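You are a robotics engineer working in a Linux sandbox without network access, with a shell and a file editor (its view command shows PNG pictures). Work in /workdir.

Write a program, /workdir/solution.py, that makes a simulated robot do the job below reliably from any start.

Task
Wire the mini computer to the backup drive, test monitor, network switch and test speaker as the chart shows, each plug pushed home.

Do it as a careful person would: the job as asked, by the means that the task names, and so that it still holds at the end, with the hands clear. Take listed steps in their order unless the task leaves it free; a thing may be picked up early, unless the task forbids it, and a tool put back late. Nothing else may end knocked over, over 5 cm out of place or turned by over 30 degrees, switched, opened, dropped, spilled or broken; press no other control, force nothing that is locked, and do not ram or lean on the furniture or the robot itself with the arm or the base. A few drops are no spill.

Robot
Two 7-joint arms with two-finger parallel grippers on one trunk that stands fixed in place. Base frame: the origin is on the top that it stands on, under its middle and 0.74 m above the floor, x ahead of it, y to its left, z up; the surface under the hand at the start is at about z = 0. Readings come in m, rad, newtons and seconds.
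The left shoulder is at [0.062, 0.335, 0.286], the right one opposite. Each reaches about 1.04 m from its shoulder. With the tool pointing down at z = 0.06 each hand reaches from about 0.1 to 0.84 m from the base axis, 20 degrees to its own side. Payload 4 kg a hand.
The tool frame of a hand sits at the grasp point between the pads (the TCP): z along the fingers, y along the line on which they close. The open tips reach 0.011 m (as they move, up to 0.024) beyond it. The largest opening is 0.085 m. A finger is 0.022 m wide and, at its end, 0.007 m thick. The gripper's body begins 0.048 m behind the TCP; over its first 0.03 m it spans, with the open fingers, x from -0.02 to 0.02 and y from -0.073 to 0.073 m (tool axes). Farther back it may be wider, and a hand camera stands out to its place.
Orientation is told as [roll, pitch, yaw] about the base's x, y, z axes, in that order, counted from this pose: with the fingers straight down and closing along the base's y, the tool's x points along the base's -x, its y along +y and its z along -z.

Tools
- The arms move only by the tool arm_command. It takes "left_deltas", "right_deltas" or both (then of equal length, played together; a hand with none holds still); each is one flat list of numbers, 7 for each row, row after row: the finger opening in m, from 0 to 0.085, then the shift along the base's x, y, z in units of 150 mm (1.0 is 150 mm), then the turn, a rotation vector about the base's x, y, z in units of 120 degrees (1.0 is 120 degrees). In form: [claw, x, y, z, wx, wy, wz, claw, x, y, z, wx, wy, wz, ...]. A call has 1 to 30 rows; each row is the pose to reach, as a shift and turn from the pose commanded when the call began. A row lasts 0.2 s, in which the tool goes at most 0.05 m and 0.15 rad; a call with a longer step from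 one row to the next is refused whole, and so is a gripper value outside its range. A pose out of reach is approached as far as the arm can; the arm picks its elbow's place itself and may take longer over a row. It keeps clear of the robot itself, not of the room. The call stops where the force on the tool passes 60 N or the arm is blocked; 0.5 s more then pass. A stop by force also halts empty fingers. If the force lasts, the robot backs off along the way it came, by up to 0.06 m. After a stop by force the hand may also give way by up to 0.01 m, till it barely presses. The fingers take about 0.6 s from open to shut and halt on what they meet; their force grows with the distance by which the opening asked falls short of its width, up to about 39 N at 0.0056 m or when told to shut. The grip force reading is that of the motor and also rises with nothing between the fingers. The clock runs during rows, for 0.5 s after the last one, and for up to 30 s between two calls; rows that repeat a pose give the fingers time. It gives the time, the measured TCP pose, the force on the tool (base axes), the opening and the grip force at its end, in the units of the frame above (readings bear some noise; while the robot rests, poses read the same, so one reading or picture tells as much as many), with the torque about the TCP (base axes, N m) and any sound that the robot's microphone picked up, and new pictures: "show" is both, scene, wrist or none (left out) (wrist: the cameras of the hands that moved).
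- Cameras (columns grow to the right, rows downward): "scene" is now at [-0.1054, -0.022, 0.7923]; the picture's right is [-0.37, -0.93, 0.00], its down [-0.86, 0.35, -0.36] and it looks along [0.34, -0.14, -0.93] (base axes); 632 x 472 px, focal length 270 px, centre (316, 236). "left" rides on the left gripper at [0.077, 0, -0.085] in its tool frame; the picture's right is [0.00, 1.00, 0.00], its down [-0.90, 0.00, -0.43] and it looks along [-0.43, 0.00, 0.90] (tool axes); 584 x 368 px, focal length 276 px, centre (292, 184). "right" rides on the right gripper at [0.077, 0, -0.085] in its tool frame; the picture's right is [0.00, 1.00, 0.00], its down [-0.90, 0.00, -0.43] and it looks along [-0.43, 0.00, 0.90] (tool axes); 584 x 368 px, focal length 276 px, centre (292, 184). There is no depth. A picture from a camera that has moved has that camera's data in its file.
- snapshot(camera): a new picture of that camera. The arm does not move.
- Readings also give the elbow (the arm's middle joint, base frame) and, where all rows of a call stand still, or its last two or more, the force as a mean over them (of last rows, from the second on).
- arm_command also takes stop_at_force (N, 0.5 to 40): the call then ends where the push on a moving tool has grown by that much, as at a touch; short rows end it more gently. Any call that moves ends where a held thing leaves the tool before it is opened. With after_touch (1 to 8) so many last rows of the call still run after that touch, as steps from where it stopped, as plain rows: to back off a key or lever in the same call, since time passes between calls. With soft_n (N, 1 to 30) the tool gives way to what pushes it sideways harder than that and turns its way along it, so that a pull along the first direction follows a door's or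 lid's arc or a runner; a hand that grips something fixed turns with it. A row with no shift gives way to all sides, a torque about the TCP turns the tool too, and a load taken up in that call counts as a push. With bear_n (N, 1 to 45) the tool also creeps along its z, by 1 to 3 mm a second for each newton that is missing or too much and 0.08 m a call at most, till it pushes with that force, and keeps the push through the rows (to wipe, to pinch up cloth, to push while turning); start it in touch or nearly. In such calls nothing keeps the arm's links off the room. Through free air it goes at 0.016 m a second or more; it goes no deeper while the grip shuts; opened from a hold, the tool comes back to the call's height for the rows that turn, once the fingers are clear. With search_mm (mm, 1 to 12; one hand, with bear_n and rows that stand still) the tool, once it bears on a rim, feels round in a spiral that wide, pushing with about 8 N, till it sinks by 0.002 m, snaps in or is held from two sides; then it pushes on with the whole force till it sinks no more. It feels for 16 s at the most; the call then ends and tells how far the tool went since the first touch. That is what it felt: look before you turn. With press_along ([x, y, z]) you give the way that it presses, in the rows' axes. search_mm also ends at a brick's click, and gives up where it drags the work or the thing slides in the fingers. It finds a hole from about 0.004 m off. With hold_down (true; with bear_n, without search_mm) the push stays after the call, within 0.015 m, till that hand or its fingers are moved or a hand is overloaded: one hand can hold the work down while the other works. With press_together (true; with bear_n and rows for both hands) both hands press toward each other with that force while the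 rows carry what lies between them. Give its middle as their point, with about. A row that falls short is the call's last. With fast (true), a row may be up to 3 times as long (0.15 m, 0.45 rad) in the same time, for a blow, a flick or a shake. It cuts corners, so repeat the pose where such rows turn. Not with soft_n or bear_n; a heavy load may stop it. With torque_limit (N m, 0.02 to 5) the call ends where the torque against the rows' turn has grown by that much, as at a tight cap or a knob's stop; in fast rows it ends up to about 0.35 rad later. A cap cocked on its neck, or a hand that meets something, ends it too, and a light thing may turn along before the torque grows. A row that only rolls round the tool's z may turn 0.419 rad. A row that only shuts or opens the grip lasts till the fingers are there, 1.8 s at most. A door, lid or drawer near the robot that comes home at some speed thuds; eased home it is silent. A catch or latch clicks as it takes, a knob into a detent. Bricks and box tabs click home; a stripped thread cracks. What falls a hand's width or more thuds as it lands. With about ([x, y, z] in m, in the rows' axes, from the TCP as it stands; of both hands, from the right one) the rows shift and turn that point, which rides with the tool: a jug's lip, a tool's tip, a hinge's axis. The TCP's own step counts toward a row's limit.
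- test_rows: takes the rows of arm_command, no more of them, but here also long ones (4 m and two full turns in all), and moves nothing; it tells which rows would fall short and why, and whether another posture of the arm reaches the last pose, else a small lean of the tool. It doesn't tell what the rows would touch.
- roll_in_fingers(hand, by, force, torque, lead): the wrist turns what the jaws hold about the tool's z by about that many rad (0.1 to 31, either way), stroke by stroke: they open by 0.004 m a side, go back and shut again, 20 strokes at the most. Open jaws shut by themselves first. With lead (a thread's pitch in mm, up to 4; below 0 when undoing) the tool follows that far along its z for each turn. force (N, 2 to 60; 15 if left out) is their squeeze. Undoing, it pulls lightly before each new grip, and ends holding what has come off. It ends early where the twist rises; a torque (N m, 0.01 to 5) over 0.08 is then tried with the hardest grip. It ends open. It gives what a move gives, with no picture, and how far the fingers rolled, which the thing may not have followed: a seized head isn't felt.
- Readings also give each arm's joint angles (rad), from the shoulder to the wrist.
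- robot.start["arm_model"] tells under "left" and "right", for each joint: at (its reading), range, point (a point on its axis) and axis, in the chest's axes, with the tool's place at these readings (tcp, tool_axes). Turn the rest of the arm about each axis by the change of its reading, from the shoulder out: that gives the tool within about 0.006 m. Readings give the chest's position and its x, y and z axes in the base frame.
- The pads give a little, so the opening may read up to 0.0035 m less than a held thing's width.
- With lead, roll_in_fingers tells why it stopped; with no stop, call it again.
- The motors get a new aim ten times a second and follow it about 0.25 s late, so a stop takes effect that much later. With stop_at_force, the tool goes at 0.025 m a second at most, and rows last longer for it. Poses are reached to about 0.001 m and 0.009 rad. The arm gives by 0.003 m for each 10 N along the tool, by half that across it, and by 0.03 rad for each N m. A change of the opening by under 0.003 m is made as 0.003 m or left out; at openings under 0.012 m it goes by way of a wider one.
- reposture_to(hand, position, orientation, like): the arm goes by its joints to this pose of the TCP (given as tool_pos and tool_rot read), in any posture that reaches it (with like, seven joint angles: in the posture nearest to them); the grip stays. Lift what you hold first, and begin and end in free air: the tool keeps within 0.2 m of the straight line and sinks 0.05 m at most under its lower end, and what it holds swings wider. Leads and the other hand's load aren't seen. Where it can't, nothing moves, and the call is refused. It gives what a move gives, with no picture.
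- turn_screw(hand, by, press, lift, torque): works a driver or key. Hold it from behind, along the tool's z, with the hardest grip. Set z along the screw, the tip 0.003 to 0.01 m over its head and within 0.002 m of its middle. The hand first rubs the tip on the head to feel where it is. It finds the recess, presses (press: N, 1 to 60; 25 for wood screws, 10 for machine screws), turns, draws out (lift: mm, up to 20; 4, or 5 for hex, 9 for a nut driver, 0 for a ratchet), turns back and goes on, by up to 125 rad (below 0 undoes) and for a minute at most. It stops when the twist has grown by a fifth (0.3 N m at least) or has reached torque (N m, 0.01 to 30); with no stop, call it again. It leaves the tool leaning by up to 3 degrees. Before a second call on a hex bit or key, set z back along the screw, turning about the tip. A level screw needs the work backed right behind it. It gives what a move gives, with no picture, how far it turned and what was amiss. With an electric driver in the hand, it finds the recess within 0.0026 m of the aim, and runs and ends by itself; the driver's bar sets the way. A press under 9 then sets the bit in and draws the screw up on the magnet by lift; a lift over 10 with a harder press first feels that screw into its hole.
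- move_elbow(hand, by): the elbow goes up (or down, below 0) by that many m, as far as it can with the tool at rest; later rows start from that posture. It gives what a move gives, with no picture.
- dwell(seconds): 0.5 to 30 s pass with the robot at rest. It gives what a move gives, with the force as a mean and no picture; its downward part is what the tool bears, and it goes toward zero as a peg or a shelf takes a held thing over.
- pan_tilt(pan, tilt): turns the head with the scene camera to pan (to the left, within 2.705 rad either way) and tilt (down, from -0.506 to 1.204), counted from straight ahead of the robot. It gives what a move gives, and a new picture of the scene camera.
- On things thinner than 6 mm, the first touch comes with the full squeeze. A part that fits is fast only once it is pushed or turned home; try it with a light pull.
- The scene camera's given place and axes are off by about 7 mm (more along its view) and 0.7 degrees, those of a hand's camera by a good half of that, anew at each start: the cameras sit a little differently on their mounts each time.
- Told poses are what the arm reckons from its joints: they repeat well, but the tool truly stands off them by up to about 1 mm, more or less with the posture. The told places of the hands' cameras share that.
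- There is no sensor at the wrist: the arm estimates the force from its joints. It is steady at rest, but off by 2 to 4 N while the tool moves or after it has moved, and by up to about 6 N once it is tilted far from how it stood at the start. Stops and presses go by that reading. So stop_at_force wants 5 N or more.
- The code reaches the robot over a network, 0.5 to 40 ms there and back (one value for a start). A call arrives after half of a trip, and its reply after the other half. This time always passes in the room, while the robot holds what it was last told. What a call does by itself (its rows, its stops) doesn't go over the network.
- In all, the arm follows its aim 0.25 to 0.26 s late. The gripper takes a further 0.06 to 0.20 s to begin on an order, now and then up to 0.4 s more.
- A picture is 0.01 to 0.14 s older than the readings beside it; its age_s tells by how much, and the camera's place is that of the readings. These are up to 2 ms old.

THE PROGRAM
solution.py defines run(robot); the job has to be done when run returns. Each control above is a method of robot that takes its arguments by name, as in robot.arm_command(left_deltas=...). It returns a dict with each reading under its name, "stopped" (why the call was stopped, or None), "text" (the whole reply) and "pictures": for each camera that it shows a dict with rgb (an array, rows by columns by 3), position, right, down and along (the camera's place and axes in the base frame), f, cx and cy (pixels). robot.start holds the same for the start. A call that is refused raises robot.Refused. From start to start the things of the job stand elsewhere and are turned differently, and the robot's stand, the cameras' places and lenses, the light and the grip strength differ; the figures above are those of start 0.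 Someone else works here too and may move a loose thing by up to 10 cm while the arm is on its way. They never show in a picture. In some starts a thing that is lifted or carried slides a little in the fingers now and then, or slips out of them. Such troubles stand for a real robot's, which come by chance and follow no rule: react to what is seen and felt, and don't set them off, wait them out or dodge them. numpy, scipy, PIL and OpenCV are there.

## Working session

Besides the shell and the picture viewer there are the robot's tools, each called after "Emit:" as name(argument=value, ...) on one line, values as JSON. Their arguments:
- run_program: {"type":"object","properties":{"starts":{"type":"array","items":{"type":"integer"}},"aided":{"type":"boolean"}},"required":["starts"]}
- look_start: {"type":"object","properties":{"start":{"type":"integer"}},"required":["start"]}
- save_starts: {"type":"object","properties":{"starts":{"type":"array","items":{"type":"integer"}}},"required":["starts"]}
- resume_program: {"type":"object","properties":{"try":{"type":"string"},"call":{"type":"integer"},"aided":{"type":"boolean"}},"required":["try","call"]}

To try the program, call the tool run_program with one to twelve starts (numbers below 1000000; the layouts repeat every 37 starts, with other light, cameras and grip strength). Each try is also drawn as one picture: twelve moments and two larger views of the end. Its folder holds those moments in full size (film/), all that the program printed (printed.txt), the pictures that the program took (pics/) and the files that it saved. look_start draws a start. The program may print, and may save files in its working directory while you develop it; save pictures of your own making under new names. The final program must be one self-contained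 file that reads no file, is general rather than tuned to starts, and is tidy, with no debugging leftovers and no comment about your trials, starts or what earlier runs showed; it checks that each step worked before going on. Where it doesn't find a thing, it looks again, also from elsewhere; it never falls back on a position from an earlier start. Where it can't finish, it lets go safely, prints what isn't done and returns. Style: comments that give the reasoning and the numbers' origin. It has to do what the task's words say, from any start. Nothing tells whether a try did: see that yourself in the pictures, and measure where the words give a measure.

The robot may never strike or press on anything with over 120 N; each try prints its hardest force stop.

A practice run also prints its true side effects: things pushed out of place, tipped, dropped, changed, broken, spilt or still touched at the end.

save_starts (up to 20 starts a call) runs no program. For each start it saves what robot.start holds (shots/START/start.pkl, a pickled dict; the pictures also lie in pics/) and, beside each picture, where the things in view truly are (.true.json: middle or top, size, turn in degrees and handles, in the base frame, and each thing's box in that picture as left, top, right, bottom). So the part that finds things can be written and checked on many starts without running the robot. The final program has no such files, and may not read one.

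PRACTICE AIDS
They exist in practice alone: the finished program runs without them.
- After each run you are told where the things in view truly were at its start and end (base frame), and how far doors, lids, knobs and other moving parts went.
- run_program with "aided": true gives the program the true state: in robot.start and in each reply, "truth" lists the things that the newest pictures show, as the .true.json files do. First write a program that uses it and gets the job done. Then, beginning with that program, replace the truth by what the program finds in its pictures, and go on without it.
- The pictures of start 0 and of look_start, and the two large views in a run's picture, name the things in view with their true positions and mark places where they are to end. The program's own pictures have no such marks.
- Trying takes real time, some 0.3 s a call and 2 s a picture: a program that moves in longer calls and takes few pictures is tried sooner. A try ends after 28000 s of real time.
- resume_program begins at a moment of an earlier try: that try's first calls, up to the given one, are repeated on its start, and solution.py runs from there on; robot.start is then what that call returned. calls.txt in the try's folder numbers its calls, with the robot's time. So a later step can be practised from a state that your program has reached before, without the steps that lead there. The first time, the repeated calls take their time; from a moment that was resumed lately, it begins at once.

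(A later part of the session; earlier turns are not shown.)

```bash
cd /workdir && cat src/84_work.py
```

```text
# ------------------------------------------------------------------ the work
FIRM_PUSH = 50          # N: a plug takes 45 at most, and a call is stopped at 60
FLUSH = 0.0008          # by this much a plug that is home may seem to stand out
LATCHED = 0.0018        # one that has not passed its catch stands out by 3 mm or more
# Aims at a socket, left and up: its mouth forgives 1.3 mm sideways, 1.2 mm too low and 3 mm too high.
AIMS = [(0, 0.0007), (0.0018, 0.0007), (-0.0018, 0.0007), (0, 0.0035), (0, -0.002)]


class Wiring(Planner):
    """Takes the plugs to their sockets."""

    def __init__(self, robot):
        super().__init__(robot)
        self.backed = {}        # the poses in which devices stood against the rail
        self.tipped = collections.Counter()     # how often each end's plug has seemed pitched in the fingers
        self.pushed = collections.Counter()     # how often it has been gripped anew in its socket

    def shove(self, name, sideways):
        """Pushes a device's front with shut fingers, going that far to the left for each step ahead.

        Tells whether it met the rail. Does nothing where no hand has room.
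        """
        middle = pose(*self.devices[name][:2, 3], 0.02)     # below the sockets, above the loose leads
        options = []
        for hand, lean, roll in itertools.product(self.hands, (15, 22, 29), (0, -15, 15, -30, 30)):
            tool = pose(lean=lean, roll=roll) @ DOWN @ pose(0.011, 0, -FINGERTIP)
            stops = [middle @ pose(x, x * sideways, z) @ tool
                     for x, z in ((-0.02, 0.08), (-0.02, 0), (-0.007, 0), (0.06, 0))]
            options.append((((lean - 15) / 30) ** 2 + (roll / 20) ** 2, (hand, stops[:3], 0, stops[3:])))
        _, best = cheapest(options, lambda option: self.cost(*option))
        if best is None:
            return True
        hand, stops, _, far = best
        self.bring(hand, stops + far, 0)
        hand.go(*stops[1:], stop_at_force=TOUCH)
        at_rail = not hand.move(*far, step=0.004, stop_at_force=40)    # the computer slides at about 30 N
        self.devices[name] = pose(*place(hand.at, [-0.011, 0, FINGERTIP])[:2])
        hand.move(pose(-0.02) @ hand.at)
        self.survey(name)
        return at_rail

    def back_up(self, name):
        """Sets a device flat against the rail behind it, which then takes the push of its plugs.

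        One that touches with a corner would swing round under a plug and jam it. Its front
        has to go sideways by its depth times the skew, in the 24 mm that build up the push.
        """
        if any(end.device == name for end in self.seated) or (
                name in self.backed and distance(self.backed[name], self.devices[name]) < 0.002):
            return
        at_rail = False
        for _ in range(4):
            skew = np.radians(heading(self.devices[name]))
            if at_rail and abs(skew) < 0.025:
                break
            at_rail = self.shove(name, at_rail * 0.12 * skew / 0.024)
        self.backed[name] = self.devices[name]

    def grasp(self, grip, plug):
        """Lowers the open fingers round a plug and shuts them; gives its pose in the tool frame."""
        hand = grip.hand
        hand.go(plug @ grip.tool, step=0.01, rest=1, stop_at_force=TOUCH)
        hand.move(opening=0, rest=4)
        if abs(hand.opening - (LEADS[grip.colour].width if grip.back < BODY else CABLE)) > 0.0015:
            if not on_socket(plug):     # let go a little higher, a plug on its side is rolled back by its cable
                hand.move(pose(z=0.015) @ hand.told, stop_at_force=TOUCH)
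            raise Setback("the fingers did not shut on the plug alone")
        # Shutting, the pads bring the plug into line; lengthwise, in height and in pitch it stays put.
        offset = grip.tool @ inv(hand.at) @ plug
        return inv(grip.tool) @ pose(offset[0, 3], 0, offset[2, 3], lean=pitch(offset))

    def pick(self, legs):
        """Takes hold of the plug at the start of its legs, after a last look from just above."""
        grip, plug = legs[0].grip, legs[0].start
        view = self.bring(grip.hand, tool_stops(legs), grip.opening)
        if not on_socket(plug) and grip.back < BODY:    # from over its cable, the fingers hide it
            self.hide_devices(view)
            share = colour_maps(view)[grip.colour]
            plug, match = max((fit_lying(view, share, grip.colour, plug @ pose(x)) for x in (0, -0.004, 0.004)),
                              key=lambda fit: fit[1])
            if match < 0.42 or distance(plug, legs[0].start) > 0.012:
                raise Setback("the plug is no longer where it was")
        grip.hand.go(plug @ pose(z=0.03) @ grip.tool, stop_at_force=TOUCH)
        return self.grasp(grip, plug)

    def slip_out(self, grip, held):
        """Draws a held plug back from under a cable that lies across its front: lifted, it would take that along."""
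        hand, lead = grip.hand, LEADS[grip.colour]
        x, y, _ = place(inv(hand.at @ held), self.covered(set(LEADS) - {grip.colour})).T
        aside = np.abs(y) - lead.tip_width / 2      # the metal tip itself passes for white
        across = x[(x > -grip.back) & (x < lead.tip) & (aside > 0.002) & (aside < 0.007)]
        if grip.back < BODY and across.size > 15:       # a cable covers some 40 points there
            back = pose(across.min() - lead.tip - CABLE)
            hand.move(hand.told @ held @ back @ inv(held), step=0.005, stop_at_force=TOUCH)

    def carry(self, leg, held):
        """Takes a held plug to just before its socket, or down on to the table."""
        hand = leg.grip.hand
        way = [frame @ inv(held) for frame in leg._replace(start=hand.at @ held).way[1:]]
        hand.go(*way[:-1], step=0.02, rest=2, look=on_socket(leg.target), stop_at_force=TOUCH)
        for _ in range(2):
            if not on_socket(leg.target) and hand.at[2, 3] > way[-1][2, 3] + 0.006:
                hand.move(pose(z=0.0005) @ way[-1], step=0.01, stop_at_force=SOFT_TOUCH)

    def regrip(self, end, old, new, spot):
        """Changes the grip on a plug that has been set down, which lets it settle.

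        Its stiff cable would turn it away, so the pads stay within 2 mm of it. A plug that has
        tipped before may be held askew by its cable even on the table: the hand then follows its pitch.
        """
        hand, colour = new.hand, new.colour
        hand.move(opening=LEADS[colour].width + 0.004, rest=3)
        halfway = new._replace(lean=(old.lean + new.lean) / 2, back=(old.back + new.back) / 2, clearance=0.003)
        hand.go(spot @ halfway.tool, spot @ new.tool, step=0.005, rest=2, look=True, stop_at_force=TOUCH)
        shift, lean = slide_in_fingers(View(hand), colour, inv(hand.at) @ spot)
        rests_on = pose(-BODY * (lean > 0), 0, -LEADS[colour].height / 2)
        return self.grasp(new, spot @ pose(shift) @ pitched(rests_on, lean if self.tipped[end] else 0))

    def press(self, hand, held, socket, tip, aim):
        """Pushes a plug straight in till it snaps home or sticks; gives its tip's depth and which it was."""
        goal = np.array([max(-tip - 0.002, (inv(socket) @ hand.at @ held)[0, 3]), *aim, 0, 0, 0])
        hand.go(socket @ nudge(goal) @ inv(held), rest=1)
        unloaded = hand.force
        while True:
            # The arm gives by 0.6 mm a newton, so each step adds little more than 3 N.
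            goal[0] += 0.002
            moved = hand.move(socket @ nudge(goal) @ inv(held))
            plug = inv(socket) @ hand.at @ held
            depth, force = tip + plug[0, 3], (hand.force - unloaded) @ socket[:3, :3]
            if "snap" in hand.reply["text"]:    # the catch takes up to 4 mm before the plug bottoms
                hand.move(socket @ pose(0.003) @ nudge(goal) @ inv(held))
                return tip, "home"
            # Held up at the front it has missed; the first 2.5 mm of the socket take up to 20 N.
            limit = np.interp(depth, [0.0003, 0.0015, 0.003], [18, 30, FIRM_PUSH])
            if not moved or -force[0] > limit or depth > tip + 0.04:
                return depth, "stuck"
            # A plug that goes in stays within 2 mm of the aim; one that is askew is levered farther.
            if np.linalg.norm(plug[1:3, 3] - aim) > 0.004:
                return depth, "wedged"
            # Under load the hand sinks, drifts and tilts, which would jam the plug. So half of the
            # side force is given way to, at 2.3 N a millimetre, and most of the tilt is taken back.
            goal[1:3] += 0.5 * force[1:] / 2300
            goal[3:] -= 0.7 * turn_between(np.eye(4), plug)

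    def aim(self, end, leg, held):
        """From just before a socket, measures it and the held plug afresh; gives both poses."""
        hand, lead, name = leg.grip.hand, LEADS[end.colour], end.device
        view = View(hand)
        shift, droop = slide_in_fingers(view, end.colour, held)
        held = held @ pose(shift)
        if not 0.013 < leg.grip.back + (leg.grip.tool @ held)[0, 3] < 0.029:
            raise Setback("the plug has slid in the fingers")     # they would meet the device, or barely hold
        # A socket straightens a plug by 5 degrees; one that is 10 off wedges. First it gets a fresh
        # grip, then the hand makes up for the pitch, and then, as the light may mislead, it does not.
        if abs(droop) > 6:
            self.tipped[end] += 1
            level = held @ pitched(PIVOT, droop)
            tool = leg.target @ inv(level)
            if self.tipped[end] % 3 == 2 and self.can_stand(hand, tool, lead.width):
                held = level
            elif self.tipped[end] % 3:
                raise Setback("the plug has tipped in the fingers")
        view = self.without_leads(view)
        view.hide(place(hand.at @ held, box((-BODY - 0.06, lead.tip), (-lead.width / 2, lead.width / 2),
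                                            (-lead.height / 2, lead.height / 2))))
        for side in (1, -1):    # far to the side, the camera's small errors shift the print by millimetres
            view.hide(place(self.socket(end), box([0], (side * 0.045, side * 0.25), (-0.04, 0.04))))
        frame, match, _ = search_front(view, name, self.devices[name], 0.004, 0.004, 0,
                                       left=DEVICES[name].sockets[end.label].left, trust=0.03)
        if match < 0.4:
            raise Setback("the socket is no longer where it was")
        return frame @ inv(self.devices[name]) @ leg.target, held

    def insert(self, end, leg, held):
        """Feels for the socket's mouth and pushes the plug in; tells whether it snapped home."""
        hand, tip = leg.grip.hand, LEADS[end.colour].tip
        socket, held = self.aim(end, leg, held)
        for aim in AIMS:
            depth, outcome = self.press(hand, held, socket, tip, aim)
            if outcome == "wedged" and self.pull(hand, held):
                raise Setback("the plug went in askew")
            if depth > 0.0035:      # pulling at it now would drag a light device along
                return outcome == "home"
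            hand.move(hand.at)
            hand.move(socket @ pose(-tip - APPROACH) @ inv(held), step=0.004, rest=1)
        raise Setback("the plug did not find its way in")

    def pull(self, hand, held):
        """Draws a wedged plug out and tells whether it came; a light device that follows is pushed back."""
        hand.move(hand.at, rest=2)
        start, unloaded = hand.told, hand.force
        back = start @ held @ pose(-0.03) @ inv(held)      # the arm gives by half of that before it pulls with 25 N
        if hand.move(back, step=0.003, rest=3) and np.linalg.norm(hand.force - unloaded) < 8:
            return True
        hand.move(start, step=0.003)
        return False

    def follow(self, end, legs):
        """Takes a plug along its legs; tells whether it snapped home.

        After a setback it is laid back on the table rather than dropped.
        """
        hand, held = legs[0].grip.hand, self.pick(legs)
        if on_socket(legs[0].start):
            if on_socket(legs[0].target):
                return self.press(hand, held, legs[0].target, LEADS[end.colour].tip, (0, 0))[1] == "home"
            if not self.pull(hand, held):
                raise Setback("the plug does not come out")
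            self.seated.discard(end)
        else:
            self.slip_out(legs[0].grip, held)
            if self.tipped[end] and len(legs) == 1 and on_socket(legs[0].target):
                held = self.regrip(end, legs[0].grip, legs[0].grip, hand.at @ held)
        for before, leg in zip([None, *legs], legs):
            if before:
                held = self.regrip(end, before.grip, leg.grip, leg.start)
            try:
                self.carry(leg, held)
                if on_socket(leg.target):
                    return self.insert(end, leg, held)
            except Setback:
                if hand.opening > 0.001 and not on_socket(leg.start):
                    self.carry(leg._replace(target=leg.start), held)
                raise
        return False

    def take(self, end, plug, legs):
        """Follows a plan, lets go and notes where the plug now is; tells whether it snapped home."""
        hand, colour = legs[0].grip.hand, end.colour
        try:
            snapped = self.follow(end, legs)
        except Setback:
            self.failed[end].append(legs)
            raise
        finally:
            if hand.told_opening == 0:
                hand.move(hand.at, rest=2)      # opened under load, the hand would spring against the device
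                hand.move(opening=max(LEADS[colour].width, hand.opening) + 0.008, rest=3)
        self.loose[colour] = [frame for frame in self.loose[colour] if frame is not plug]
        if on_socket(legs[-1].target):
            self.seated.add(end)
        else:
            self.loose[colour].append(legs[-1].target)
        return snapped

    def set_aside(self, end, plug):
        """Lays an end's plug down out of the way of the other leads."""
        self.known.clear()
        cost, leg = self.shift(end, plug)
        self.take(end, plug, best_of([(cost, [leg])]))

    def make_room(self, end):
        self.set_aside(end, self.locate(end))

    def connect(self, end):
        """One try at an end.

        A plug that stuck half way is gripped anew, in line with its socket, and pushed on.
        If that has not helped either, it is wedged and has to come out.
        """
        gap = self.gap(self.survey(end.device), end)
        if gap < np.inf:
            self.seated.add(end)
            self.pushed[end] += 1
            plug = self.socket(end) @ pose(-gap)
            if self.pushed[end] % 2 == 0 and gap > 0.005:
                return self.set_aside(end, plug)
        else:
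            self.seated.discard(end)
            self.attempt(self.back_up, end.device)
            plug = self.locate(end)
        legs = self.plan(end, plug)
        snapped = self.take(end, plug, legs)
        if end not in self.seated:
            self.left_at[end].append(legs[-1].target)
        elif snapped or self.looks_home(self.survey(end.device), end):
            self.home.add(end)

    def looks_home(self, view, end):
        """A plug that seems to stand out a little has the benefit of the doubt once it has been pushed again."""
        return self.gap(view, end) < (LATCHED if self.pushed[end] else FLUSH)

    def check(self, name):
        """Looks whether a device's plugs are still home: a tug at a cable may have drawn one back."""
        ends = {end for end in self.home if end.device == name}
        self.home -= ends       # they count again only once they have been seen
        view = self.survey(name)
        self.home |= {end for end in ends if self.looks_home(view, end)}

    def attempt(self, step, *arguments):
        """Tells whether a step went through."""
        try:
            step(*arguments)
        except (Setback, self.robot.Refused) as trouble:
            print("Setback:", trouble)
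            return False
        return True

    def prepare(self):
        steps = [(self.calibrate, hand) for hand in self.hands[::-1]]
        steps += [(self.find_devices, list(DEVICES)), (self.read_chart,)]
        return all(any(self.attempt(*step) for _ in range(2)) for step in steps)

    def wire(self):
        """Works in rounds: an end that gives trouble waits till the other leads are out of its way."""
        self.attempt(self.survey, "computer")
        self.attempt(self.back_up, "computer")
        self.attempt(self.sweep, LEADS)
        tries, shifts = collections.Counter(), collections.Counter()
        for allowed in (4, 8, 12):
            while waiting := [end for end in self.ends if end not in self.home and tries[end] < allowed]:
                if sum(end.device == "computer" and end not in self.seated for end in self.ends) > 1:
                    for left in (-0.12, 0.12):      # moving one plug drags others about
                        self.attempt(self.scan, pose(-0.1, left) @ pose(*self.devices["computer"][:2, 3]))
                end = self.next_end(waiting)
                if obstacles := [other for other in self.in_way(end) if shifts[other] < 3]:
                    shifts[obstacles[0]] += 1
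                    self.attempt(self.make_room, obstacles[0])
                else:
                    tries[end] += 1
                    self.attempt(self.connect, end)
            for name in DEVICES:
                self.attempt(self.check, name)
            if len(self.home) == len(self.ends):
                return


def run(robot):
    job = Wiring(robot)
    if job.prepare():
        job.wire()
    for hand in job.hands:
        job.attempt(job.park, hand)
    undone = [f"{end.device} {end.label}" for end in job.ends if end not in job.home]
    if undone or not job.ends:
        print("Not done:", ", ".join(undone) or "no lead is plugged in")
    else:
        print("All plugs are home.")
```

```bash
cd /workdir && python3 build.py src/[1-8]*.py && awk 'length>120' solution.py | wc -l && python3 -c "import ast;ast.parse(open('solution.py').read())" && (python3 -m pyflakes solution.py || true) && grep -n -i -E "truth|pickle|open\(|probe|harness|debug|start [0-9]|run [0-9]" solution.py; rm -rf src_038; cp -r src src_038; cp solution.py solution_038.py; wc -l solution.py; cat src/40_camera.py | head -125
```

```text
0
1703 solution.py
# ----------------------------------------------------------------- pictures
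CAMERA_PLACE = np.array([0.077, 0.0, -0.085])   # in the tool frame
CAMERA_AXIS = np.array([-0.43, 0.0, 0.903])


def blur(image, sigma):
    return cv2.GaussianBlur(image, (0, 0), sigma)


def nudge(values):
    """The small motion given by three shifts and a rotation vector."""
    result = np.eye(4)
    result[:3, :3] = Rotation.from_rotvec(values[3:]).as_matrix()
    result[:3, 3] = values[:3]
    return result


class View:
    """The picture that a hand has just taken, and where its camera was."""

    def __init__(self, hand):
        picture = hand.reply["pictures"][hand.side]
        self.tool = hand.at
        if hand.mount is None:
            self.camera = np.eye(4)
            self.camera[:3] = np.c_[picture["right"], picture["down"], picture["along"], picture["position"]]
        else:
            self.camera = self.tool @ hand.mount
        # A pixel's middle lies half a pixel beyond its index.
        self.lens = np.array([[picture["f"], 0, picture["cx"] - 0.5],
                              [0, picture["f"], picture["cy"] - 0.5], [0, 0, 1]])
        self.rgb = np.asarray(picture["rgb"], np.float32)
        self.grey = self.rgb.mean(2)
        self.free = np.ones_like(self.grey)     # 0 where the hand hides the scene
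        half = hand.opening / 2
        tip = FINGERTIP - 0.013 * (hand.opening / OPEN) ** 2.7    # the fingers shorten as they open
        pad = [(0.011, half, tip), (0.011, half + 0.008, tip), (0.011, half, tip - 0.04),
               (0.011, half + 0.013, tip - 0.02), (0.011, half + 0.013, tip - 0.04)]
        inner_link = [(0.0195, half + y, tip - 0.041) for y in (0.002, 0.013)] + [
            (0.0195, y, -0.078) for y in (0.006, 0.022)]
        outer_link = [(0.0135, half + 0.002, tip - 0.036), (0.007, half + 0.036, tip - 0.047),
                      (0.007, 0.067 + half / 6, -0.075), (0.007, 0.02, -0.078)]
        for part, side in itertools.product((pad, inner_link, outer_link), (1, -1)):
            self.hide(place(self.tool, np.r_[part, np.multiply(part, [-1, 1, 1])] * [1, side, 1]))

    def hide(self, corners):
        """Marks what lies behind the convex solid with these corners, with a pixel to spare."""
        outline = cv2.convexHull(np.round(self.pixels(corners)).astype(np.int32))
        cv2.fillConvexPoly(self.free, outline, 0)
        cv2.polylines(self.free, [outline], True, 0, 2)

    def pixels(self, points):
        seen = place(inv(self.camera), points) @ self.lens.T
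        return seen[..., :2] / np.maximum(seen[..., 2:], 0.005)

    def flatten(self, image, frame, corner, right, down, shape):
        """A plane seen square on: its first pixel and its pixel steps are given in a frame."""
        plane = (inv(self.camera) @ frame)[:3] @ np.c_[[*right, 0], [*down, 0], [*corner, 1]]
        return cv2.warpPerspective(image, self.lens @ plane, (shape[1], shape[0]),
                                   flags=cv2.INTER_LINEAR | cv2.WARP_INVERSE_MAP)


def sample(image, pixels):
    flat = pixels.astype(np.float32).reshape(-1, pixels.shape[-2], 2)
    return cv2.remap(image, flat, None, cv2.INTER_LINEAR).reshape(pixels.shape[:-1] + image.shape[2:])


def pad_edges():
    """Points on edges of the wide open pads, the edges' directions, and the way to the background."""
    edges = [((-0.0104, 0.0426, -0.022), (-0.0104, 0.0426, 0.005), (-1, -1, 0), 16),
             ((-0.005, 0.0426, 0.011), (0.005, 0.0426, 0.011), (0, -1, 0), 12),
             ((0.0097, 0.0438, 0.0097), (0.0097, 0.049, 0.0097), (0, 0, 1), 6)]
    rows = [np.array([point, np.subtract(b, a), out]) * [1, side, 1]
            for side in (1, -1) for a, b, out, count in edges for point in np.linspace(a, b, count)]
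    return np.transpose(rows, (1, 0, 2))


def fit_mount(views):
    """The camera's pose in the tool frame, from the black pads against the table, or None.

    The told place is off by some 4 mm, and by up to 20 along the view: far more than a socket
    forgives. Fitted to the pads, the camera is right just where the plugs are held. In the
    mean of several views the pads stay sharp and what lies behind them fades.
    """
    points, along, out = pad_edges()
    told, lens = inv(views[0].tool) @ views[0].camera, views[0].lens
    shade = np.mean([view.grey for view in views], axis=0)

    def pixels(error, spots=points):
        seen = place(inv(told @ nudge(error)), spots) @ lens.T
        return seen[:, :2] / seen[:, 2:]

    error = np.zeros(6)
    normal = (pixels(error, points + 0.01 * along) - pixels(error))[:, ::-1] * [1, -1]
    normal *= np.sign(((pixels(error, points + 0.001 * out) - pixels(error)) * normal).sum(1))[:, None]
    normal /= np.linalg.norm(normal, axis=1)[:, None]

    def rise(image, at, span):
        return sample(image, at + span * normal) - sample(image, at - span * normal)

    # First a search over the whole range of the mount, then a fit to the edges themselves.
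    sideways = np.linspace(-0.016, 0.016, 33)
    shifts = box(sideways, sideways, np.linspace(-0.028, 0.028, 29))
    seen = (place(inv(told), points) - shifts[:, None]) @ lens.T
    error[:3] = shifts[rise(np.log(shade + 10), seen[..., :2] / seen[..., 2:], 2.0).sum(1).argmax()]
    for reach in (4, 3, 3):
        steps = np.arange(-reach, reach, 0.1)[:, None]
        slope = rise(shade, pixels(error) + steps[..., None] * normal, 0.7)
        weight = np.clip(slope - 0.6 * slope.max(0), 0, None) + 1e-9
        edge = pixels(error) + normal * ((weight * steps).sum(0) / weight.sum(0))[:, None]
        # Edges scatter by 0.2 pixel; the mount's turn is known to about 0.005 rad.
        fit = optimize.least_squares(
            lambda e: np.r_[((pixels(e) - edge) * normal).sum(1) / 0.2, e[3:] / 0.005],
            error, x_scale=0.001, loss="cauchy")
        error = fit.x
    # The right fit meets nine points in ten, a wrong one five. Glare that lasts through many views is borne.
    return told @ nudge(error) if np.mean(np.abs(fit.fun) < 2) > 0.89 - 0.02 * len(views) else None
python3.13: No module named pyflakes
```

Emit:
run_program(starts=[1852,1854,1855,1858,1861,1864,1867,1869,1873,1877,1880,1886])

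```text
start 1852: the program ran to its end; ended at 1283 s after 539 calls; force stops 0; side effects: none; picture: runs/038_start1852/film.png
truly, at the start (base frame, m): white usb lead middle [0.233, 0.102, 0.005]; white plug middle [0.327, 0.088, 0.006], turned -59.0 degrees; white plug middle [0.26, 0.19, 0.006], turned -58.0 degrees; red video lead middle [0.226, 0.106, 0.004]; red plug middle [0.327, -0.055, 0.006], turned -92.0 degrees; red plug middle [0.342, 0.258, 0.006], turned -92.0 degrees; yellow network lead middle [0.193, -0.143, 0.003]; yellow plug middle [0.264, -0.069, 0.007], turned -86.0 degrees; yellow plug middle [0.272, -0.209, 0.007], turned -86.0 degrees; green audio lead middle [0.181, -0.179, 0.003]; green plug middle [0.307, -0.02, 0.006], turned -95.0 degrees; green plug middle [0.278, -0.356, 0.006], turned -95.0 degrees; test speaker middle [0.449, -0.356, 0.075], turned -84.0 degrees; network switch middle [0.441, -0.211, 0.031], turned -86.0 degrees; wiring chart middle [0.68, -0.121, 0.133], turned -90.0 degrees; backup drive middle [0.457, 0.18, 0.055], turned -93.0 degrees
truly, at the end (base frame, m): white usb lead middle [0.317, 0.121, 0.031]; white plug middle [0.388, 0.061, 0.036], turned -90.0 degrees; white plug middle [0.388, 0.181, 0.036], turned -91.0 degrees; red video lead middle [0.281, 0.177, 0.014]; red plug middle [0.388, 0.021, 0.036], turned -90.0 degrees; red plug middle [0.388, 0.334, 0.036], turned -90.0 degrees; yellow network lead middle [0.315, -0.158, 0.028]; yellow plug middle [0.39, -0.089, 0.036], turned -90.0 degrees; yellow plug middle [0.39, -0.228, 0.036], turned -90.0 degrees; green audio lead middle [0.28, -0.187, 0.014]; green plug middle [0.391, -0.019, 0.036], turned -90.0 degrees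; green plug middle [0.391, -0.357, 0.036], turned -90.0 degrees; security module middle [0.232, -0.709, 0.019], turned -90.0 degrees; coin cell middle [0.28, -0.759, 0.014], turned -90.0 degrees; flash module middle [0.28, -0.709, 0.024], turned -90.0 degrees
All plugs are home.

start 1854: the program ran to its end; ended at 1337 s after 512 calls; force stops 0; side effects: none; picture: runs/038_start1854/film.png
truly, at the start (base frame, m): white usb lead middle [0.207, 0.018, 0.003]; white plug middle [0.267, -0.053, 0.006], turned -100.0 degrees; white plug middle [0.288, 0.065, 0.006], turned -100.0 degrees; red video lead middle [0.236, 0.135, 0.004]; red plug middle [0.347, -0.021, 0.006], turned -90.0 degrees; red plug middle [0.344, 0.292, 0.006], turned -90.0 degrees; yellow network lead middle [0.232, -0.174, 0.003]; yellow plug middle [0.332, -0.149, 0.007], turned -118.0 degrees; yellow plug middle [0.265, -0.272, 0.007], turned -118.0 degrees; green audio lead middle [0.163, -0.278, 0.003]; green plug middle [0.244, -0.093, 0.006], turned -80.0 degrees; green plug middle [0.302, -0.424, 0.006], turned -80.0 degrees; test speaker middle [0.435, -0.466, 0.075], turned -101.0 degrees; network switch middle [0.436, -0.319, 0.031], turned -80.0 degrees; backup drive middle [0.446, 0.074, 0.055], turned -86.0 degrees; mini computer middle [0.443, -0.108, 0.032], turned -89.0 degrees
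truly, at the end (base frame, m): white usb lead middle [0.318, 0.014, 0.032]; white plug middle [0.388, -0.047, 0.036], turned -90.0 degrees; white plug middle [0.388, 0.075, 0.036], turned -90.0 degrees; red video lead middle [0.283, 0.073, 0.014]; red plug middle [0.388, -0.087, 0.036], turned -91.0 degrees; red plug middle [0.388, 0.235, 0.036], turned -89.0 degrees; yellow network lead middle [0.314, -0.262, 0.03]; yellow plug middle [0.39, -0.197, 0.036], turned -91.0 degrees; yellow plug middle [0.391, -0.328, 0.036], turned -90.0 degrees; green audio lead middle [0.282, -0.298, 0.013]; green plug middle [0.391, -0.127, 0.036], turned -90.0 degrees; green plug middle [0.391, -0.473, 0.036], turned -90.0 degrees; security module middle [0.232, -0.809, 0.019], turned -90.0 degrees; network card middle [0.267, -0.747, 0.04], turned -90.0 degrees; flash module middle [0.28, -0.809, 0.024], turned -90.0 degrees; coin cell middle [0.28, -0.859, 0.014], turned -90.0 degrees
All plugs are home.

start 1855: the program ran to its end; ended at 1159 s after 483 calls; force stops 0; side effects: none; picture: runs/038_start1855/film.png
truly, at the start (base frame, m): white usb lead middle [0.235, 0.15, 0.004]; white plug middle [0.272, 0.066, 0.006], turned -116.0 degrees; white plug middle [0.327, 0.175, 0.006], turned -114.0 degrees; red video lead middle [0.238, 0.198, 0.004]; red plug middle [0.354, 0.048, 0.006], turned -87.0 degrees; red plug middle [0.336, 0.36, 0.006], turned -86.0 degrees; yellow network lead middle [0.249, -0.122, 0.004]; yellow plug middle [0.331, -0.054, 0.007], turned -95.0 degrees; yellow plug middle [0.319, -0.193, 0.007], turned -95.0 degrees; green audio lead middle [0.182, -0.234, 0.003]; green plug middle [0.26, -0.048, 0.006],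 turned -79.0 degrees; green plug middle [0.324, -0.378, 0.006], turned -79.0 degrees; backup drive middle [0.458, 0.181, 0.055], turned -90.0 degrees; test monitor middle [0.458, 0.334, 0.101], turned -90.0 degrees; wiring chart middle [0.657, -0.004, 0.133], turned -92.0 degrees; mini computer middle [0.458, -0.001, 0.032], turned -90.0 degrees
truly, at the end (base frame, m): white usb lead middle [0.318, 0.122, 0.029]; white plug middle [0.388, 0.061, 0.036], turned -90.0 degrees; white plug middle [0.388, 0.181, 0.036], turned -90.0 degrees; red video lead middle [0.297, 0.185, 0.023]; red plug middle [0.388, 0.021, 0.036], turned -90.0 degrees; red plug middle [0.388, 0.335, 0.036], turned -90.0 degrees; yellow network lead middle [0.313, -0.159, 0.03]; yellow plug middle [0.39, -0.089, 0.036], turned -90.0 degrees; yellow plug middle [0.39, -0.22, 0.036], turned -91.0 degrees; green audio lead middle [0.276, -0.181, 0.014]; green plug middle [0.391, -0.019, 0.036], turned -90.0 degrees; green plug middle [0.391, -0.345, 0.036], turned -91.0 degrees; security module middle [0.232, -0.709, 0.019], turned -90.0 degrees; coin cell middle [0.28, -0.759, 0.014], turned -90.0 degrees; flash module middle [0.28, -0.709, 0.024], turned -90.0 degrees
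Setback: the plug has tipped in the fingers
All plugs are home.

start 1858: the program ran to its end; ended at 1031 s after 435 calls; force stops 0; side effects: none; picture: runs/038_start1858/film.png
truly, at the start (base frame, m): white usb lead middle [0.254, 0.148, 0.003]; white plug middle [0.31, 0.074, 0.006], turned -103.0 degrees; white plug middle [0.337, 0.191, 0.006], turned -103.0 degrees; red video lead middle [0.218, 0.184, 0.003]; red plug middle [0.327, 0.028, 0.006], turned -90.0 degrees; red plug middle [0.327, 0.341, 0.006], turned -90.0 degrees; yellow network lead middle [0.239, -0.183, 0.003]; yellow plug middle [0.304, -0.104, 0.007], turned -82.0 degrees; yellow plug middle [0.322, -0.243, 0.007], turned -82.0 degrees; green audio lead middle [0.187, -0.182, 0.003]; green plug middle [0.304, -0.018, 0.006], turned -92.0 degrees; green plug middle [0.293, -0.354, 0.006], turned -92.0 degrees; backup drive middle [0.447, 0.176, 0.055], turned -89.0 degrees; network switch middle [0.458, -0.213, 0.031], turned -90.0 degrees; test speaker middle [0.458, -0.343, 0.075], turned -92.0 degrees; mini computer middle [0.436, -0.004, 0.032], turned -96.0 degrees
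truly, at the end (base frame, m): white usb lead middle [0.317, 0.117, 0.032]; white plug middle [0.388, 0.057, 0.036], turned -90.0 degrees; white plug middle [0.388, 0.176, 0.036], turned -90.0 degrees; red video lead middle [0.283, 0.177, 0.015]; red plug middle [0.388, 0.018, 0.036], turned -90.0 degrees; red plug middle [0.388, 0.338, 0.036], turned -90.0 degrees; yellow network lead middle [0.315, -0.161, 0.03]; yellow plug middle [0.391, -0.093, 0.036], turned -90.0 degrees; yellow plug middle [0.391, -0.229, 0.036], turned -90.0 degrees; green audio lead middle [0.276, -0.183, 0.014]; green plug middle [0.391, -0.022, 0.036], turned -90.0 degrees; green plug middle [0.391, -0.344, 0.036], turned -90.0 degrees; security module middle [0.232, -0.709, 0.019], turned -90.0 degrees; coin cell middle [0.28, -0.759, 0.014], turned -90.0 degrees; flash module middle [0.28, -0.709, 0.024], turned -90.0 degrees
All plugs are home.

start 1861: the program ran to its end; ended at 1181 s after 458 calls; force stops 0; side effects: none; picture: runs/038_start1861/film.png
truly, at the start (base frame, m): white usb lead middle [0.154, -0.042, 0.003]; white plug middle [0.241, -0.076, 0.006], turned -72.0 degrees; white plug middle [0.203, 0.038, 0.006], turned -72.0 degrees; red video lead middle [0.097, -0.007, 0.003]; red plug middle [0.234, -0.14, 0.006], turned -79.0 degrees; red plug middle [0.175, 0.167, 0.006], turned -79.0 degrees; yellow network lead middle [0.168, -0.295, 0.003]; yellow plug middle [0.264, -0.257, 0.007], turned -112.0 degrees; yellow plug middle [0.213, -0.387, 0.007], turned -111.0 degrees; green audio lead middle [0.152, -0.353, 0.003]; green plug middle [0.259, -0.181, 0.006], turned -88.0 degrees; green plug middle [0.27, -0.517, 0.006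], turned -88.0 degrees; test speaker middle [0.39, -0.512, 0.075], turned -95.0 degrees; backup drive middle [0.408, 0.031, 0.055], turned -90.0 degrees; wiring chart middle [0.615, -0.179, 0.133], turned -90.0 degrees; mini computer middle [0.384, -0.156, 0.032], turned -94.0 degrees
truly, at the end (base frame, m): white usb lead middle [0.269, -0.032, 0.032]; white plug middle [0.338, -0.096, 0.036], turned -90.0 degrees; white plug middle [0.338, 0.031, 0.036], turned -90.0 degrees; red video lead middle [0.233, 0.025, 0.015]; red plug middle [0.338, -0.136, 0.036], turned -90.0 degrees; red plug middle [0.338, 0.186, 0.036], turned -90.0 degrees; yellow network lead middle [0.266, -0.316, 0.031]; yellow plug middle [0.34, -0.246, 0.036], turned -90.0 degrees; yellow plug middle [0.34, -0.386, 0.036], turned -90.0 degrees; green audio lead middle [0.229, -0.342, 0.014]; green plug middle [0.341, -0.176, 0.036], turned -90.0 degrees; green plug middle [0.341, -0.514, 0.036], turned -91.0 degrees; network card middle [0.217, -0.797, 0.04], turned -90.0 degrees; security module middle [0.182, -0.859, 0.019], turned -90.0 degrees; flash module middle [0.23, -0.859, 0.024], turned -90.0 degrees; coin cell middle [0.23, -0.909, 0.014], turned -90.0 degrees
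All plugs are home.

start 1864: the program ran to its end; ended at 1348 s after 534 calls; force stops 0; side effects: none; picture: runs/038_start1864/film.png
truly, at the start (base frame, m): white usb lead middle [0.255, -0.016, 0.003]; white plug middle [0.347, -0.03, 0.006], turned -59.0 degrees; white plug middle [0.284, 0.073, 0.006], turned -58.0 degrees; red video lead middle [0.209, 0.186, 0.004]; red plug middle [0.314, 0.03, 0.006], turned -89.0 degrees; red plug middle [0.321, 0.342, 0.006], turned -90.0 degrees; yellow network lead middle [0.205, -0.129, 0.003]; yellow plug middle [0.295, -0.079, 0.007], turned -103.0 degrees; yellow plug middle [0.262, -0.215, 0.007], turned -103.0 degrees; green audio lead middle [0.176, -0.188, 0.003]; green plug middle [0.267, -0.007, 0.006], turned -82.0 degrees; green plug middle [0.308, -0.34, 0.006], turned -82.0 degrees; backup drive middle [0.458, 0.181, 0.055], turned -90.0 degrees; test speaker middle [0.456, -0.356, 0.075], turned -89.0 degrees; network switch middle [0.436, -0.222, 0.031], turned -92.0 degrees; test monitor middle [0.458, 0.334, 0.101], turned -90.0 degrees
truly, at the end (base frame, m): white usb lead middle [0.318, 0.118, 0.028]; white plug middle [0.388, 0.056, 0.036], turned -91.0 degrees; white plug middle [0.388, 0.181, 0.036], turned -90.0 degrees; red video lead middle [0.283, 0.175, 0.015]; red plug middle [0.388, 0.015, 0.036], turned -90.0 degrees; red plug middle [0.388, 0.335, 0.036], turned -90.0 degrees; yellow network lead middle [0.317, -0.167, 0.03]; yellow plug middle [0.39, -0.095, 0.036], turned -90.0 degrees; yellow plug middle [0.391, -0.239, 0.036], turned -90.0 degrees; green audio lead middle [0.279, -0.192, 0.014]; green plug middle [0.391, -0.025, 0.036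], turned -90.0 degrees; green plug middle [0.391, -0.36, 0.036], turned -90.0 degrees; security module middle [0.232, -0.709, 0.019], turned -90.0 degrees; coin cell middle [0.28, -0.759, 0.014], turned -90.0 degrees; flash module middle [0.28, -0.709, 0.024], turned -90.0 degrees
Setback: the plug has slid in the fingers
All plugs are home.

start 1867: the program ran to its end; ended at 1081 s after 437 calls; force stops 0; side effects: none; picture: runs/038_start1867/film.png
truly, at the start (base frame, m): white usb lead middle [0.208, 0.041, 0.003]; white plug middle [0.267, -0.031, 0.006], turned -101.0 degrees; white plug middle [0.289, 0.086, 0.006], turned -101.0 degrees; red video lead middle [0.134, 0.003, 0.003]; red plug middle [0.236, -0.158, 0.006], turned -92.0 degrees; red plug middle [0.249, 0.155, 0.006], turned -92.0 degrees; yellow network lead middle [0.257, -0.268, 0.003]; yellow plug middle [0.338, -0.206, 0.007], turned -96.0 degrees; yellow plug middle [0.324, -0.345, 0.007], turned -96.0 degrees; green audio lead middle [0.232, -0.296, 0.003]; green plug middle [0.326, -0.159, 0.006], turned -88.0 degrees; green plug middle [0.34, -0.494, 0.006], turned -88.0 degrees; backup drive middle [0.441, 0.074, 0.055], turned -93.0 degrees; test speaker middle [0.447, -0.457, 0.075], turned -96.0 degrees; network switch middle [0.447, -0.308, 0.031], turned -82.0 degrees; test monitor middle [0.458, 0.234, 0.101], turned -90.0 degrees
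truly, at the end (base frame, m): white usb lead middle [0.317, 0.018, 0.031]; white plug middle [0.388, -0.039, 0.036], turned -90.0 degrees; white plug middle [0.388, 0.074, 0.036], turned -91.0 degrees; red video lead middle [0.281, 0.077, 0.014]; red plug middle [0.388, -0.079, 0.036], turned -90.0 degrees; red plug middle [0.388, 0.235, 0.036], turned -90.0 degrees; yellow network lead middle [0.314, -0.256, 0.03]; yellow plug middle [0.39, -0.189, 0.036], turned -90.0 degrees; yellow plug middle [0.39, -0.322, 0.036], turned -90.0 degrees; green audio lead middle [0.293, -0.256, 0.018]; green plug middle [0.391, -0.119, 0.036], turned -90.0 degrees; green plug middle [0.391, -0.46, 0.036], turned -90.0 degrees; security module middle [0.232, -0.809, 0.019], turned -90.0 degrees; network card middle [0.267, -0.747, 0.04], turned -90.0 degrees; flash module middle [0.28, -0.809, 0.024], turned -90.0 degrees; coin cell middle [0.28, -0.859, 0.014], turned -90.0 degrees
All plugs are home.

start 1869: the program ran to its end; ended at 1330 s after 536 calls; force stops 0; side effects: none; picture: runs/038_start1869/film.png
truly, at the start (base frame, m): white usb lead middle [0.25, 0.038, 0.006]; white plug middle [0.298, -0.036, 0.006], turned -88.0 degrees; white plug middle [0.293, 0.084, 0.006], turned -89.0 degrees; red video lead middle [0.192, 0.175, 0.003]; red plug middle [0.29, 0.013, 0.006], turned -87.0 degrees; red plug middle [0.276, 0.326, 0.006], turned -88.0 degrees; yellow network lead middle [0.159, -0.091, 0.005]; yellow plug middle [0.202, -0.007, 0.007], turned -74.0 degrees; yellow plug middle [0.256, -0.117, 0.007], turned -63.0 degrees; green audio lead middle [0.161, -0.131, 0.004]; green plug middle [0.251, 0.049, 0.006], turned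 -84.0 degrees; green plug middle [0.292, -0.286, 0.006], turned -85.0 degrees; backup drive middle [0.457, 0.176, 0.055], turned -90.0 degrees; mini computer middle [0.458, -0.001, 0.032], turned -90.0 degrees; test monitor middle [0.458, 0.334, 0.101], turned -90.0 degrees; network switch middle [0.45, -0.215, 0.031], turned -88.0 degrees
truly, at the end (base frame, m): white usb lead middle [0.344, 0.134, 0.036]; white plug middle [0.388, 0.061, 0.036], turned -89.0 degrees; white plug middle [0.388, 0.176, 0.036], turned -90.0 degrees; red video lead middle [0.299, 0.186, 0.016]; red plug middle [0.388, 0.021, 0.036], turned -90.0 degrees; red plug middle [0.388, 0.335, 0.036], turned -90.0 degrees; yellow network lead middle [0.316, -0.161, 0.029]; yellow plug middle [0.39, -0.09, 0.036], turned -89.0 degrees; yellow plug middle [0.391, -0.232, 0.036], turned -90.0 degrees; green audio lead middle [0.295, -0.193, 0.028]; green plug middle [0.391, -0.019, 0.036], turned -90.0 degrees; green plug middle [0.391, -0.363, 0.036], turned -90.0 degrees; security module middle [0.232, -0.709, 0.019], turned -90.0 degrees; coin cell middle [0.28, -0.759, 0.014], turned -90.0 degrees; flash module middle [0.28, -0.709, 0.024], turned -90.0 degrees
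All plugs are home.

start 1873: the program ran to its end; ended at 1032 s after 432 calls; force stops 0; side effects: none; picture: runs/038_start1873/film.png
truly, at the start (base frame, m): white usb lead middle [0.256, 0.158, 0.003]; white plug middle [0.331, 0.103, 0.006], turned -86.0 degrees; white plug middle [0.323, 0.223, 0.006], turned -86.0 degrees; red video lead middle [0.183, 0.17, 0.003]; red plug middle [0.304, 0.023, 0.006], turned -85.0 degrees; red plug middle [0.279, 0.335, 0.006], turned -85.0 degrees; yellow network lead middle [0.206, -0.17, 0.006]; yellow plug middle [0.268, -0.09, 0.007], turned -81.0 degrees; yellow plug middle [0.294, -0.23, 0.007], turned -85.0 degrees; green audio lead middle [0.203, -0.203, 0.004]; green plug middle [0.297, -0.024, 0.006], turned -83.0 degrees; green plug middle [0.326, -0.358, 0.006], turned -84.0 degrees; test speaker middle [0.434, -0.347, 0.075], turned -93.0 degrees; network switch middle [0.458, -0.213, 0.031], turned -90.0 degrees; backup drive middle [0.445, 0.168, 0.055], turned -88.0 degrees; wiring chart middle [0.658, -0.138, 0.133], turned -90.0 degrees
truly, at the end (base frame, m): white usb lead middle [0.317, 0.111, 0.032]; white plug middle [0.388, 0.054, 0.036], turned -90.0 degrees; white plug middle [0.388, 0.168, 0.036], turned -89.0 degrees; red video lead middle [0.284, 0.175, 0.014]; red plug middle [0.388, 0.014, 0.036], turned -90.0 degrees; red plug middle [0.388, 0.338, 0.036], turned -90.0 degrees; yellow network lead middle [0.315, -0.161, 0.028]; yellow plug middle [0.39, -0.096, 0.036], turned -91.0 degrees; yellow plug middle [0.391, -0.229, 0.036], turned -90.0 degrees; green audio lead middle [0.289, -0.196, 0.024]; green plug middle [0.391, -0.026, 0.036],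 turned -90.0 degrees; green plug middle [0.391, -0.349, 0.036], turned -90.0 degrees; security module middle [0.232, -0.709, 0.019], turned -90.0 degrees; coin cell middle [0.28, -0.759, 0.014], turned -90.0 degrees; flash module middle [0.28, -0.709, 0.024], turned -90.0 degrees
All plugs are home.

start 1877: the program ran to its end; ended at 1056 s after 440 calls; force stops 0; side effects: none; picture: runs/038_start1877/film.png
truly, at the start (base frame, m): white usb lead middle [0.26, 0.193, 0.003]; white plug middle [0.325, 0.127, 0.006], turned -95.0 degrees; white plug middle [0.336, 0.247, 0.006], turned -95.0 degrees; red video lead middle [0.2, 0.14, 0.003]; red plug middle [0.327, -0.002, 0.006], turned -83.0 degrees; red plug middle [0.289, 0.309, 0.006], turned -83.0 degrees; yellow network lead middle [0.203, -0.079, 0.003]; yellow plug middle [0.308, -0.048, 0.007], turned -120.0 degrees; yellow plug middle [0.238, -0.17, 0.007], turned -120.0 degrees; green audio lead middle [0.156, -0.21, 0.003]; green plug middle [0.231, -0.022, 0.006], turned -78.0 degrees; green plug middle [0.3, -0.351, 0.006], turned -78.0 degrees; backup drive middle [0.434, 0.182, 0.055], turned -90.0 degrees; mini computer middle [0.446, 0.002, 0.032], turned -91.0 degrees; test monitor middle [0.443, 0.348, 0.101], turned -86.0 degrees; network switch middle [0.439, -0.209, 0.031], turned -95.0 degrees
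truly, at the end (base frame, m): white usb lead middle [0.317, 0.123, 0.032]; white plug middle [0.388, 0.064, 0.036], turned -90.0 degrees; white plug middle [0.388, 0.183, 0.036], turned -90.0 degrees; red video lead middle [0.285, 0.187, 0.014]; red plug middle [0.388, 0.024, 0.036], turned -90.0 degrees; red plug middle [0.388, 0.351, 0.036], turned -90.0 degrees; yellow network lead middle [0.315, -0.165, 0.031]; yellow plug middle [0.39, -0.087, 0.036], turned -90.0 degrees; yellow plug middle [0.39, -0.227, 0.036], turned -90.0 degrees; green audio lead middle [0.284, -0.192, 0.014]; green plug middle [0.391, -0.016, 0.036], turned -90.0 degrees; green plug middle [0.391, -0.366, 0.036], turned -90.0 degrees; security module middle [0.232, -0.709, 0.019], turned -90.0 degrees; coin cell middle [0.28, -0.759, 0.014], turned -90.0 degrees; flash module middle [0.28, -0.709, 0.024], turned -90.0 degrees
All plugs are home.

start 1880: the program ran to its end; ended at 1645 s after 660 calls; force stops 1, the hardest at 60 N; side effects: none; picture: runs/038_start1880/film.png
truly, at the start (base frame, m): white usb lead middle [0.208, 0.023, 0.005]; white plug middle [0.265, -0.051, 0.006], turned -102.0 degrees; white plug middle [0.289, 0.066, 0.006], turned -103.0 degrees; red video lead middle [0.202, 0.08, 0.006]; red plug middle [0.324, -0.053, 0.006], turned -80.0 degrees; red plug middle [0.277, 0.256, 0.006], turned -81.0 degrees; yellow network lead middle [0.247, -0.265, 0.003]; yellow plug middle [0.329, -0.203, 0.007], turned -96.0 degrees; yellow plug middle [0.314, -0.343, 0.007], turned -96.0 degrees; green audio lead middle [0.182, -0.268, 0.003]; green plug middle [0.325, -0.126, 0.006], turned -101.0 degrees; green plug middle [0.258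, -0.455, 0.006], turned -101.0 degrees; test speaker middle [0.44, -0.442, 0.075], turned -88.0 degrees; network switch middle [0.431, -0.307, 0.031], turned -86.0 degrees; backup drive middle [0.452, 0.076, 0.055], turned -93.0 degrees; mini computer middle [0.452, -0.1, 0.032], turned -87.0 degrees
truly, at the end (base frame, m): white usb lead middle [0.316, 0.016, 0.03]; white plug middle [0.385, -0.04, 0.036], turned -88.0 degrees; white plug middle [0.388, 0.075, 0.036], turned -90.0 degrees; red video lead middle [0.297, 0.07, 0.027]; red plug middle [0.386, -0.08, 0.036], turned -89.0 degrees; red plug middle [0.388, 0.235, 0.036], turned -90.0 degrees; yellow network lead middle [0.314, -0.257, 0.03]; yellow plug middle [0.39, -0.19, 0.036], turned -90.0 degrees; yellow plug middle [0.391, -0.324, 0.036], turned -90.0 degrees; green audio lead middle [0.274, -0.279, 0.013]; green plug middle [0.389, -0.12, 0.036], turned -89.0 degrees; green plug middle [0.391, -0.441, 0.036], turned -90.0 degrees; security module middle [0.232, -0.809, 0.019], turned -90.0 degrees; network card middle [0.267, -0.747, 0.04], turned -90.0 degrees; flash module middle [0.28, -0.809, 0.024], turned -90.0 degrees; coin cell middle [0.28, -0.859, 0.014], turned -90.0 degrees
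Setback: the left arm was stopped on its way
Setback: the plug has slid in the fingers
All plugs are home.

start 1886: the program ran to its end; ended at 1170 s after 481 calls; force stops 0; side effects: none; picture: runs/038_start1886/film.png
truly, at the start (base frame, m): white usb lead middle [0.207, 0.134, 0.003]; white plug middle [0.273, 0.069, 0.006], turned -94.0 degrees; white plug middle [0.282, 0.189, 0.006], turned -94.0 degrees; red video lead middle [0.186, 0.195, 0.003]; red plug middle [0.286, 0.032, 0.006], turned -93.0 degrees; red plug middle [0.304, 0.344, 0.006], turned -93.0 degrees; yellow network lead middle [0.206, -0.123, 0.003]; yellow plug middle [0.3, -0.083, 0.007], turned -110.0 degrees; yellow plug middle [0.252, -0.215, 0.007], turned -110.0 degrees; green audio lead middle [0.151, -0.185, 0.003]; green plug middle [0.267, -0.02, 0.006], turned -91.0 degrees; green plug middle [0.259, -0.356, 0.006], turned -91.0 degrees; backup drive middle [0.453, 0.181, 0.055], turned -94.0 degrees; test monitor middle [0.431, 0.344, 0.101], turned -86.0 degrees; test speaker middle [0.431, -0.358, 0.075], turned -96.0 degrees; network switch middle [0.448, -0.217, 0.031], turned -88.0 degrees
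truly, at the end (base frame, m): white usb lead middle [0.318, 0.121, 0.031]; white plug middle [0.388, 0.06, 0.036], turned -90.0 degrees; white plug middle [0.388, 0.181, 0.036], turned -90.0 degrees; red video lead middle [0.285, 0.182, 0.015]; red plug middle [0.388, 0.019, 0.036], turned -90.0 degrees; red plug middle [0.388, 0.346, 0.036], turned -90.0 degrees; yellow network lead middle [0.317, -0.163, 0.031]; yellow plug middle [0.39, -0.09, 0.036], turned -90.0 degrees; yellow plug middle [0.39, -0.234, 0.036], turned -88.0 degrees; green audio lead middle [0.28, -0.188, 0.013]; green plug middle [0.391, -0.02, 0.036], turned -90.0 degrees; green plug middle [0.391, -0.363, 0.036], turned -90.0 degrees; security module middle [0.232, -0.709, 0.019], turned -90.0 degrees; coin cell middle [0.28, -0.759, 0.014], turned -90.0 degrees; flash module middle [0.28, -0.709, 0.024], turned -90.0 degrees
All plugs are home.
```

```bash
cd /workdir; cat /tmp/final.py; ls runs/038_start1880 runs/038_start1880/film; ls runs/038_start1880/pics | wc -l; ls runs/038_start1880/pics | tail -20; grep -n -i -E "60 N|thud|force stop|left the|crack" runs/038_start*/calls.txt | cut -c1-260 | head -20; head -5 runs/038_start1880/calls.txt | cut -c1-300
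```

```text
import glob,cv2,numpy as np
runs=sorted(glob.glob('runs/025_start*'))+sorted(glob.glob('runs/026_start*'))
rows=[]
for r in runs:
    last=sorted(glob.glob(r+'/film/*.png'))[-1]
    sc=cv2.imread(last); h,w=sc.shape[:2]
    sc=cv2.resize(sc[0:int(h*.5),int(w*.2):int(w*.78)],(430,280),interpolation=cv2.INTER_CUBIC)
    cv2.putText(sc,r[-7:],(4,18),0,0.6,(0,255,255),2)
    p=sorted(glob.glob(r+'/pics/*.png'))[-5:]
    ims=[cv2.resize(cv2.rotate(cv2.imread(f),cv2.ROTATE_180),(444,280),interpolation=cv2.INTER_AREA) for f in (p[0],p[2],p[3])]
    rows.append(np.hstack([sc]+ims))
for i in range(3):
    cv2.imwrite(f'/tmp/final{i}.png',np.vstack(rows[6*i:6*i+6]))
runs/038_start1880:
calls.txt
film
film.png
pics
printed.txt
solution.py

runs/038_start1880/film:
00_0s.png
01_66s.png
02_132s.png
03_188s.png
04_266s.png
05_388s.png
06_540s.png
07_760s.png
08_1050s.png
09_1239s.png
10_1461s.png
11_1645s.png
236
657_right.json
657_right.png
661_right.json
661_right.png
665_right.json
665_right.png
673_right.json
673_right.png
676_right.json
676_right.png
696_right.json
696_right.png
700_right.json
700_right.png
704_right.json
704_right.png
710_left.json
710_left.png
714_left.json
714_left.png
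1 2.6 s reposture_to
2 18.0 s reposture_to
3 19.3 s arm_command
4 23.0 s arm_command
5 24.4 s arm_command
```

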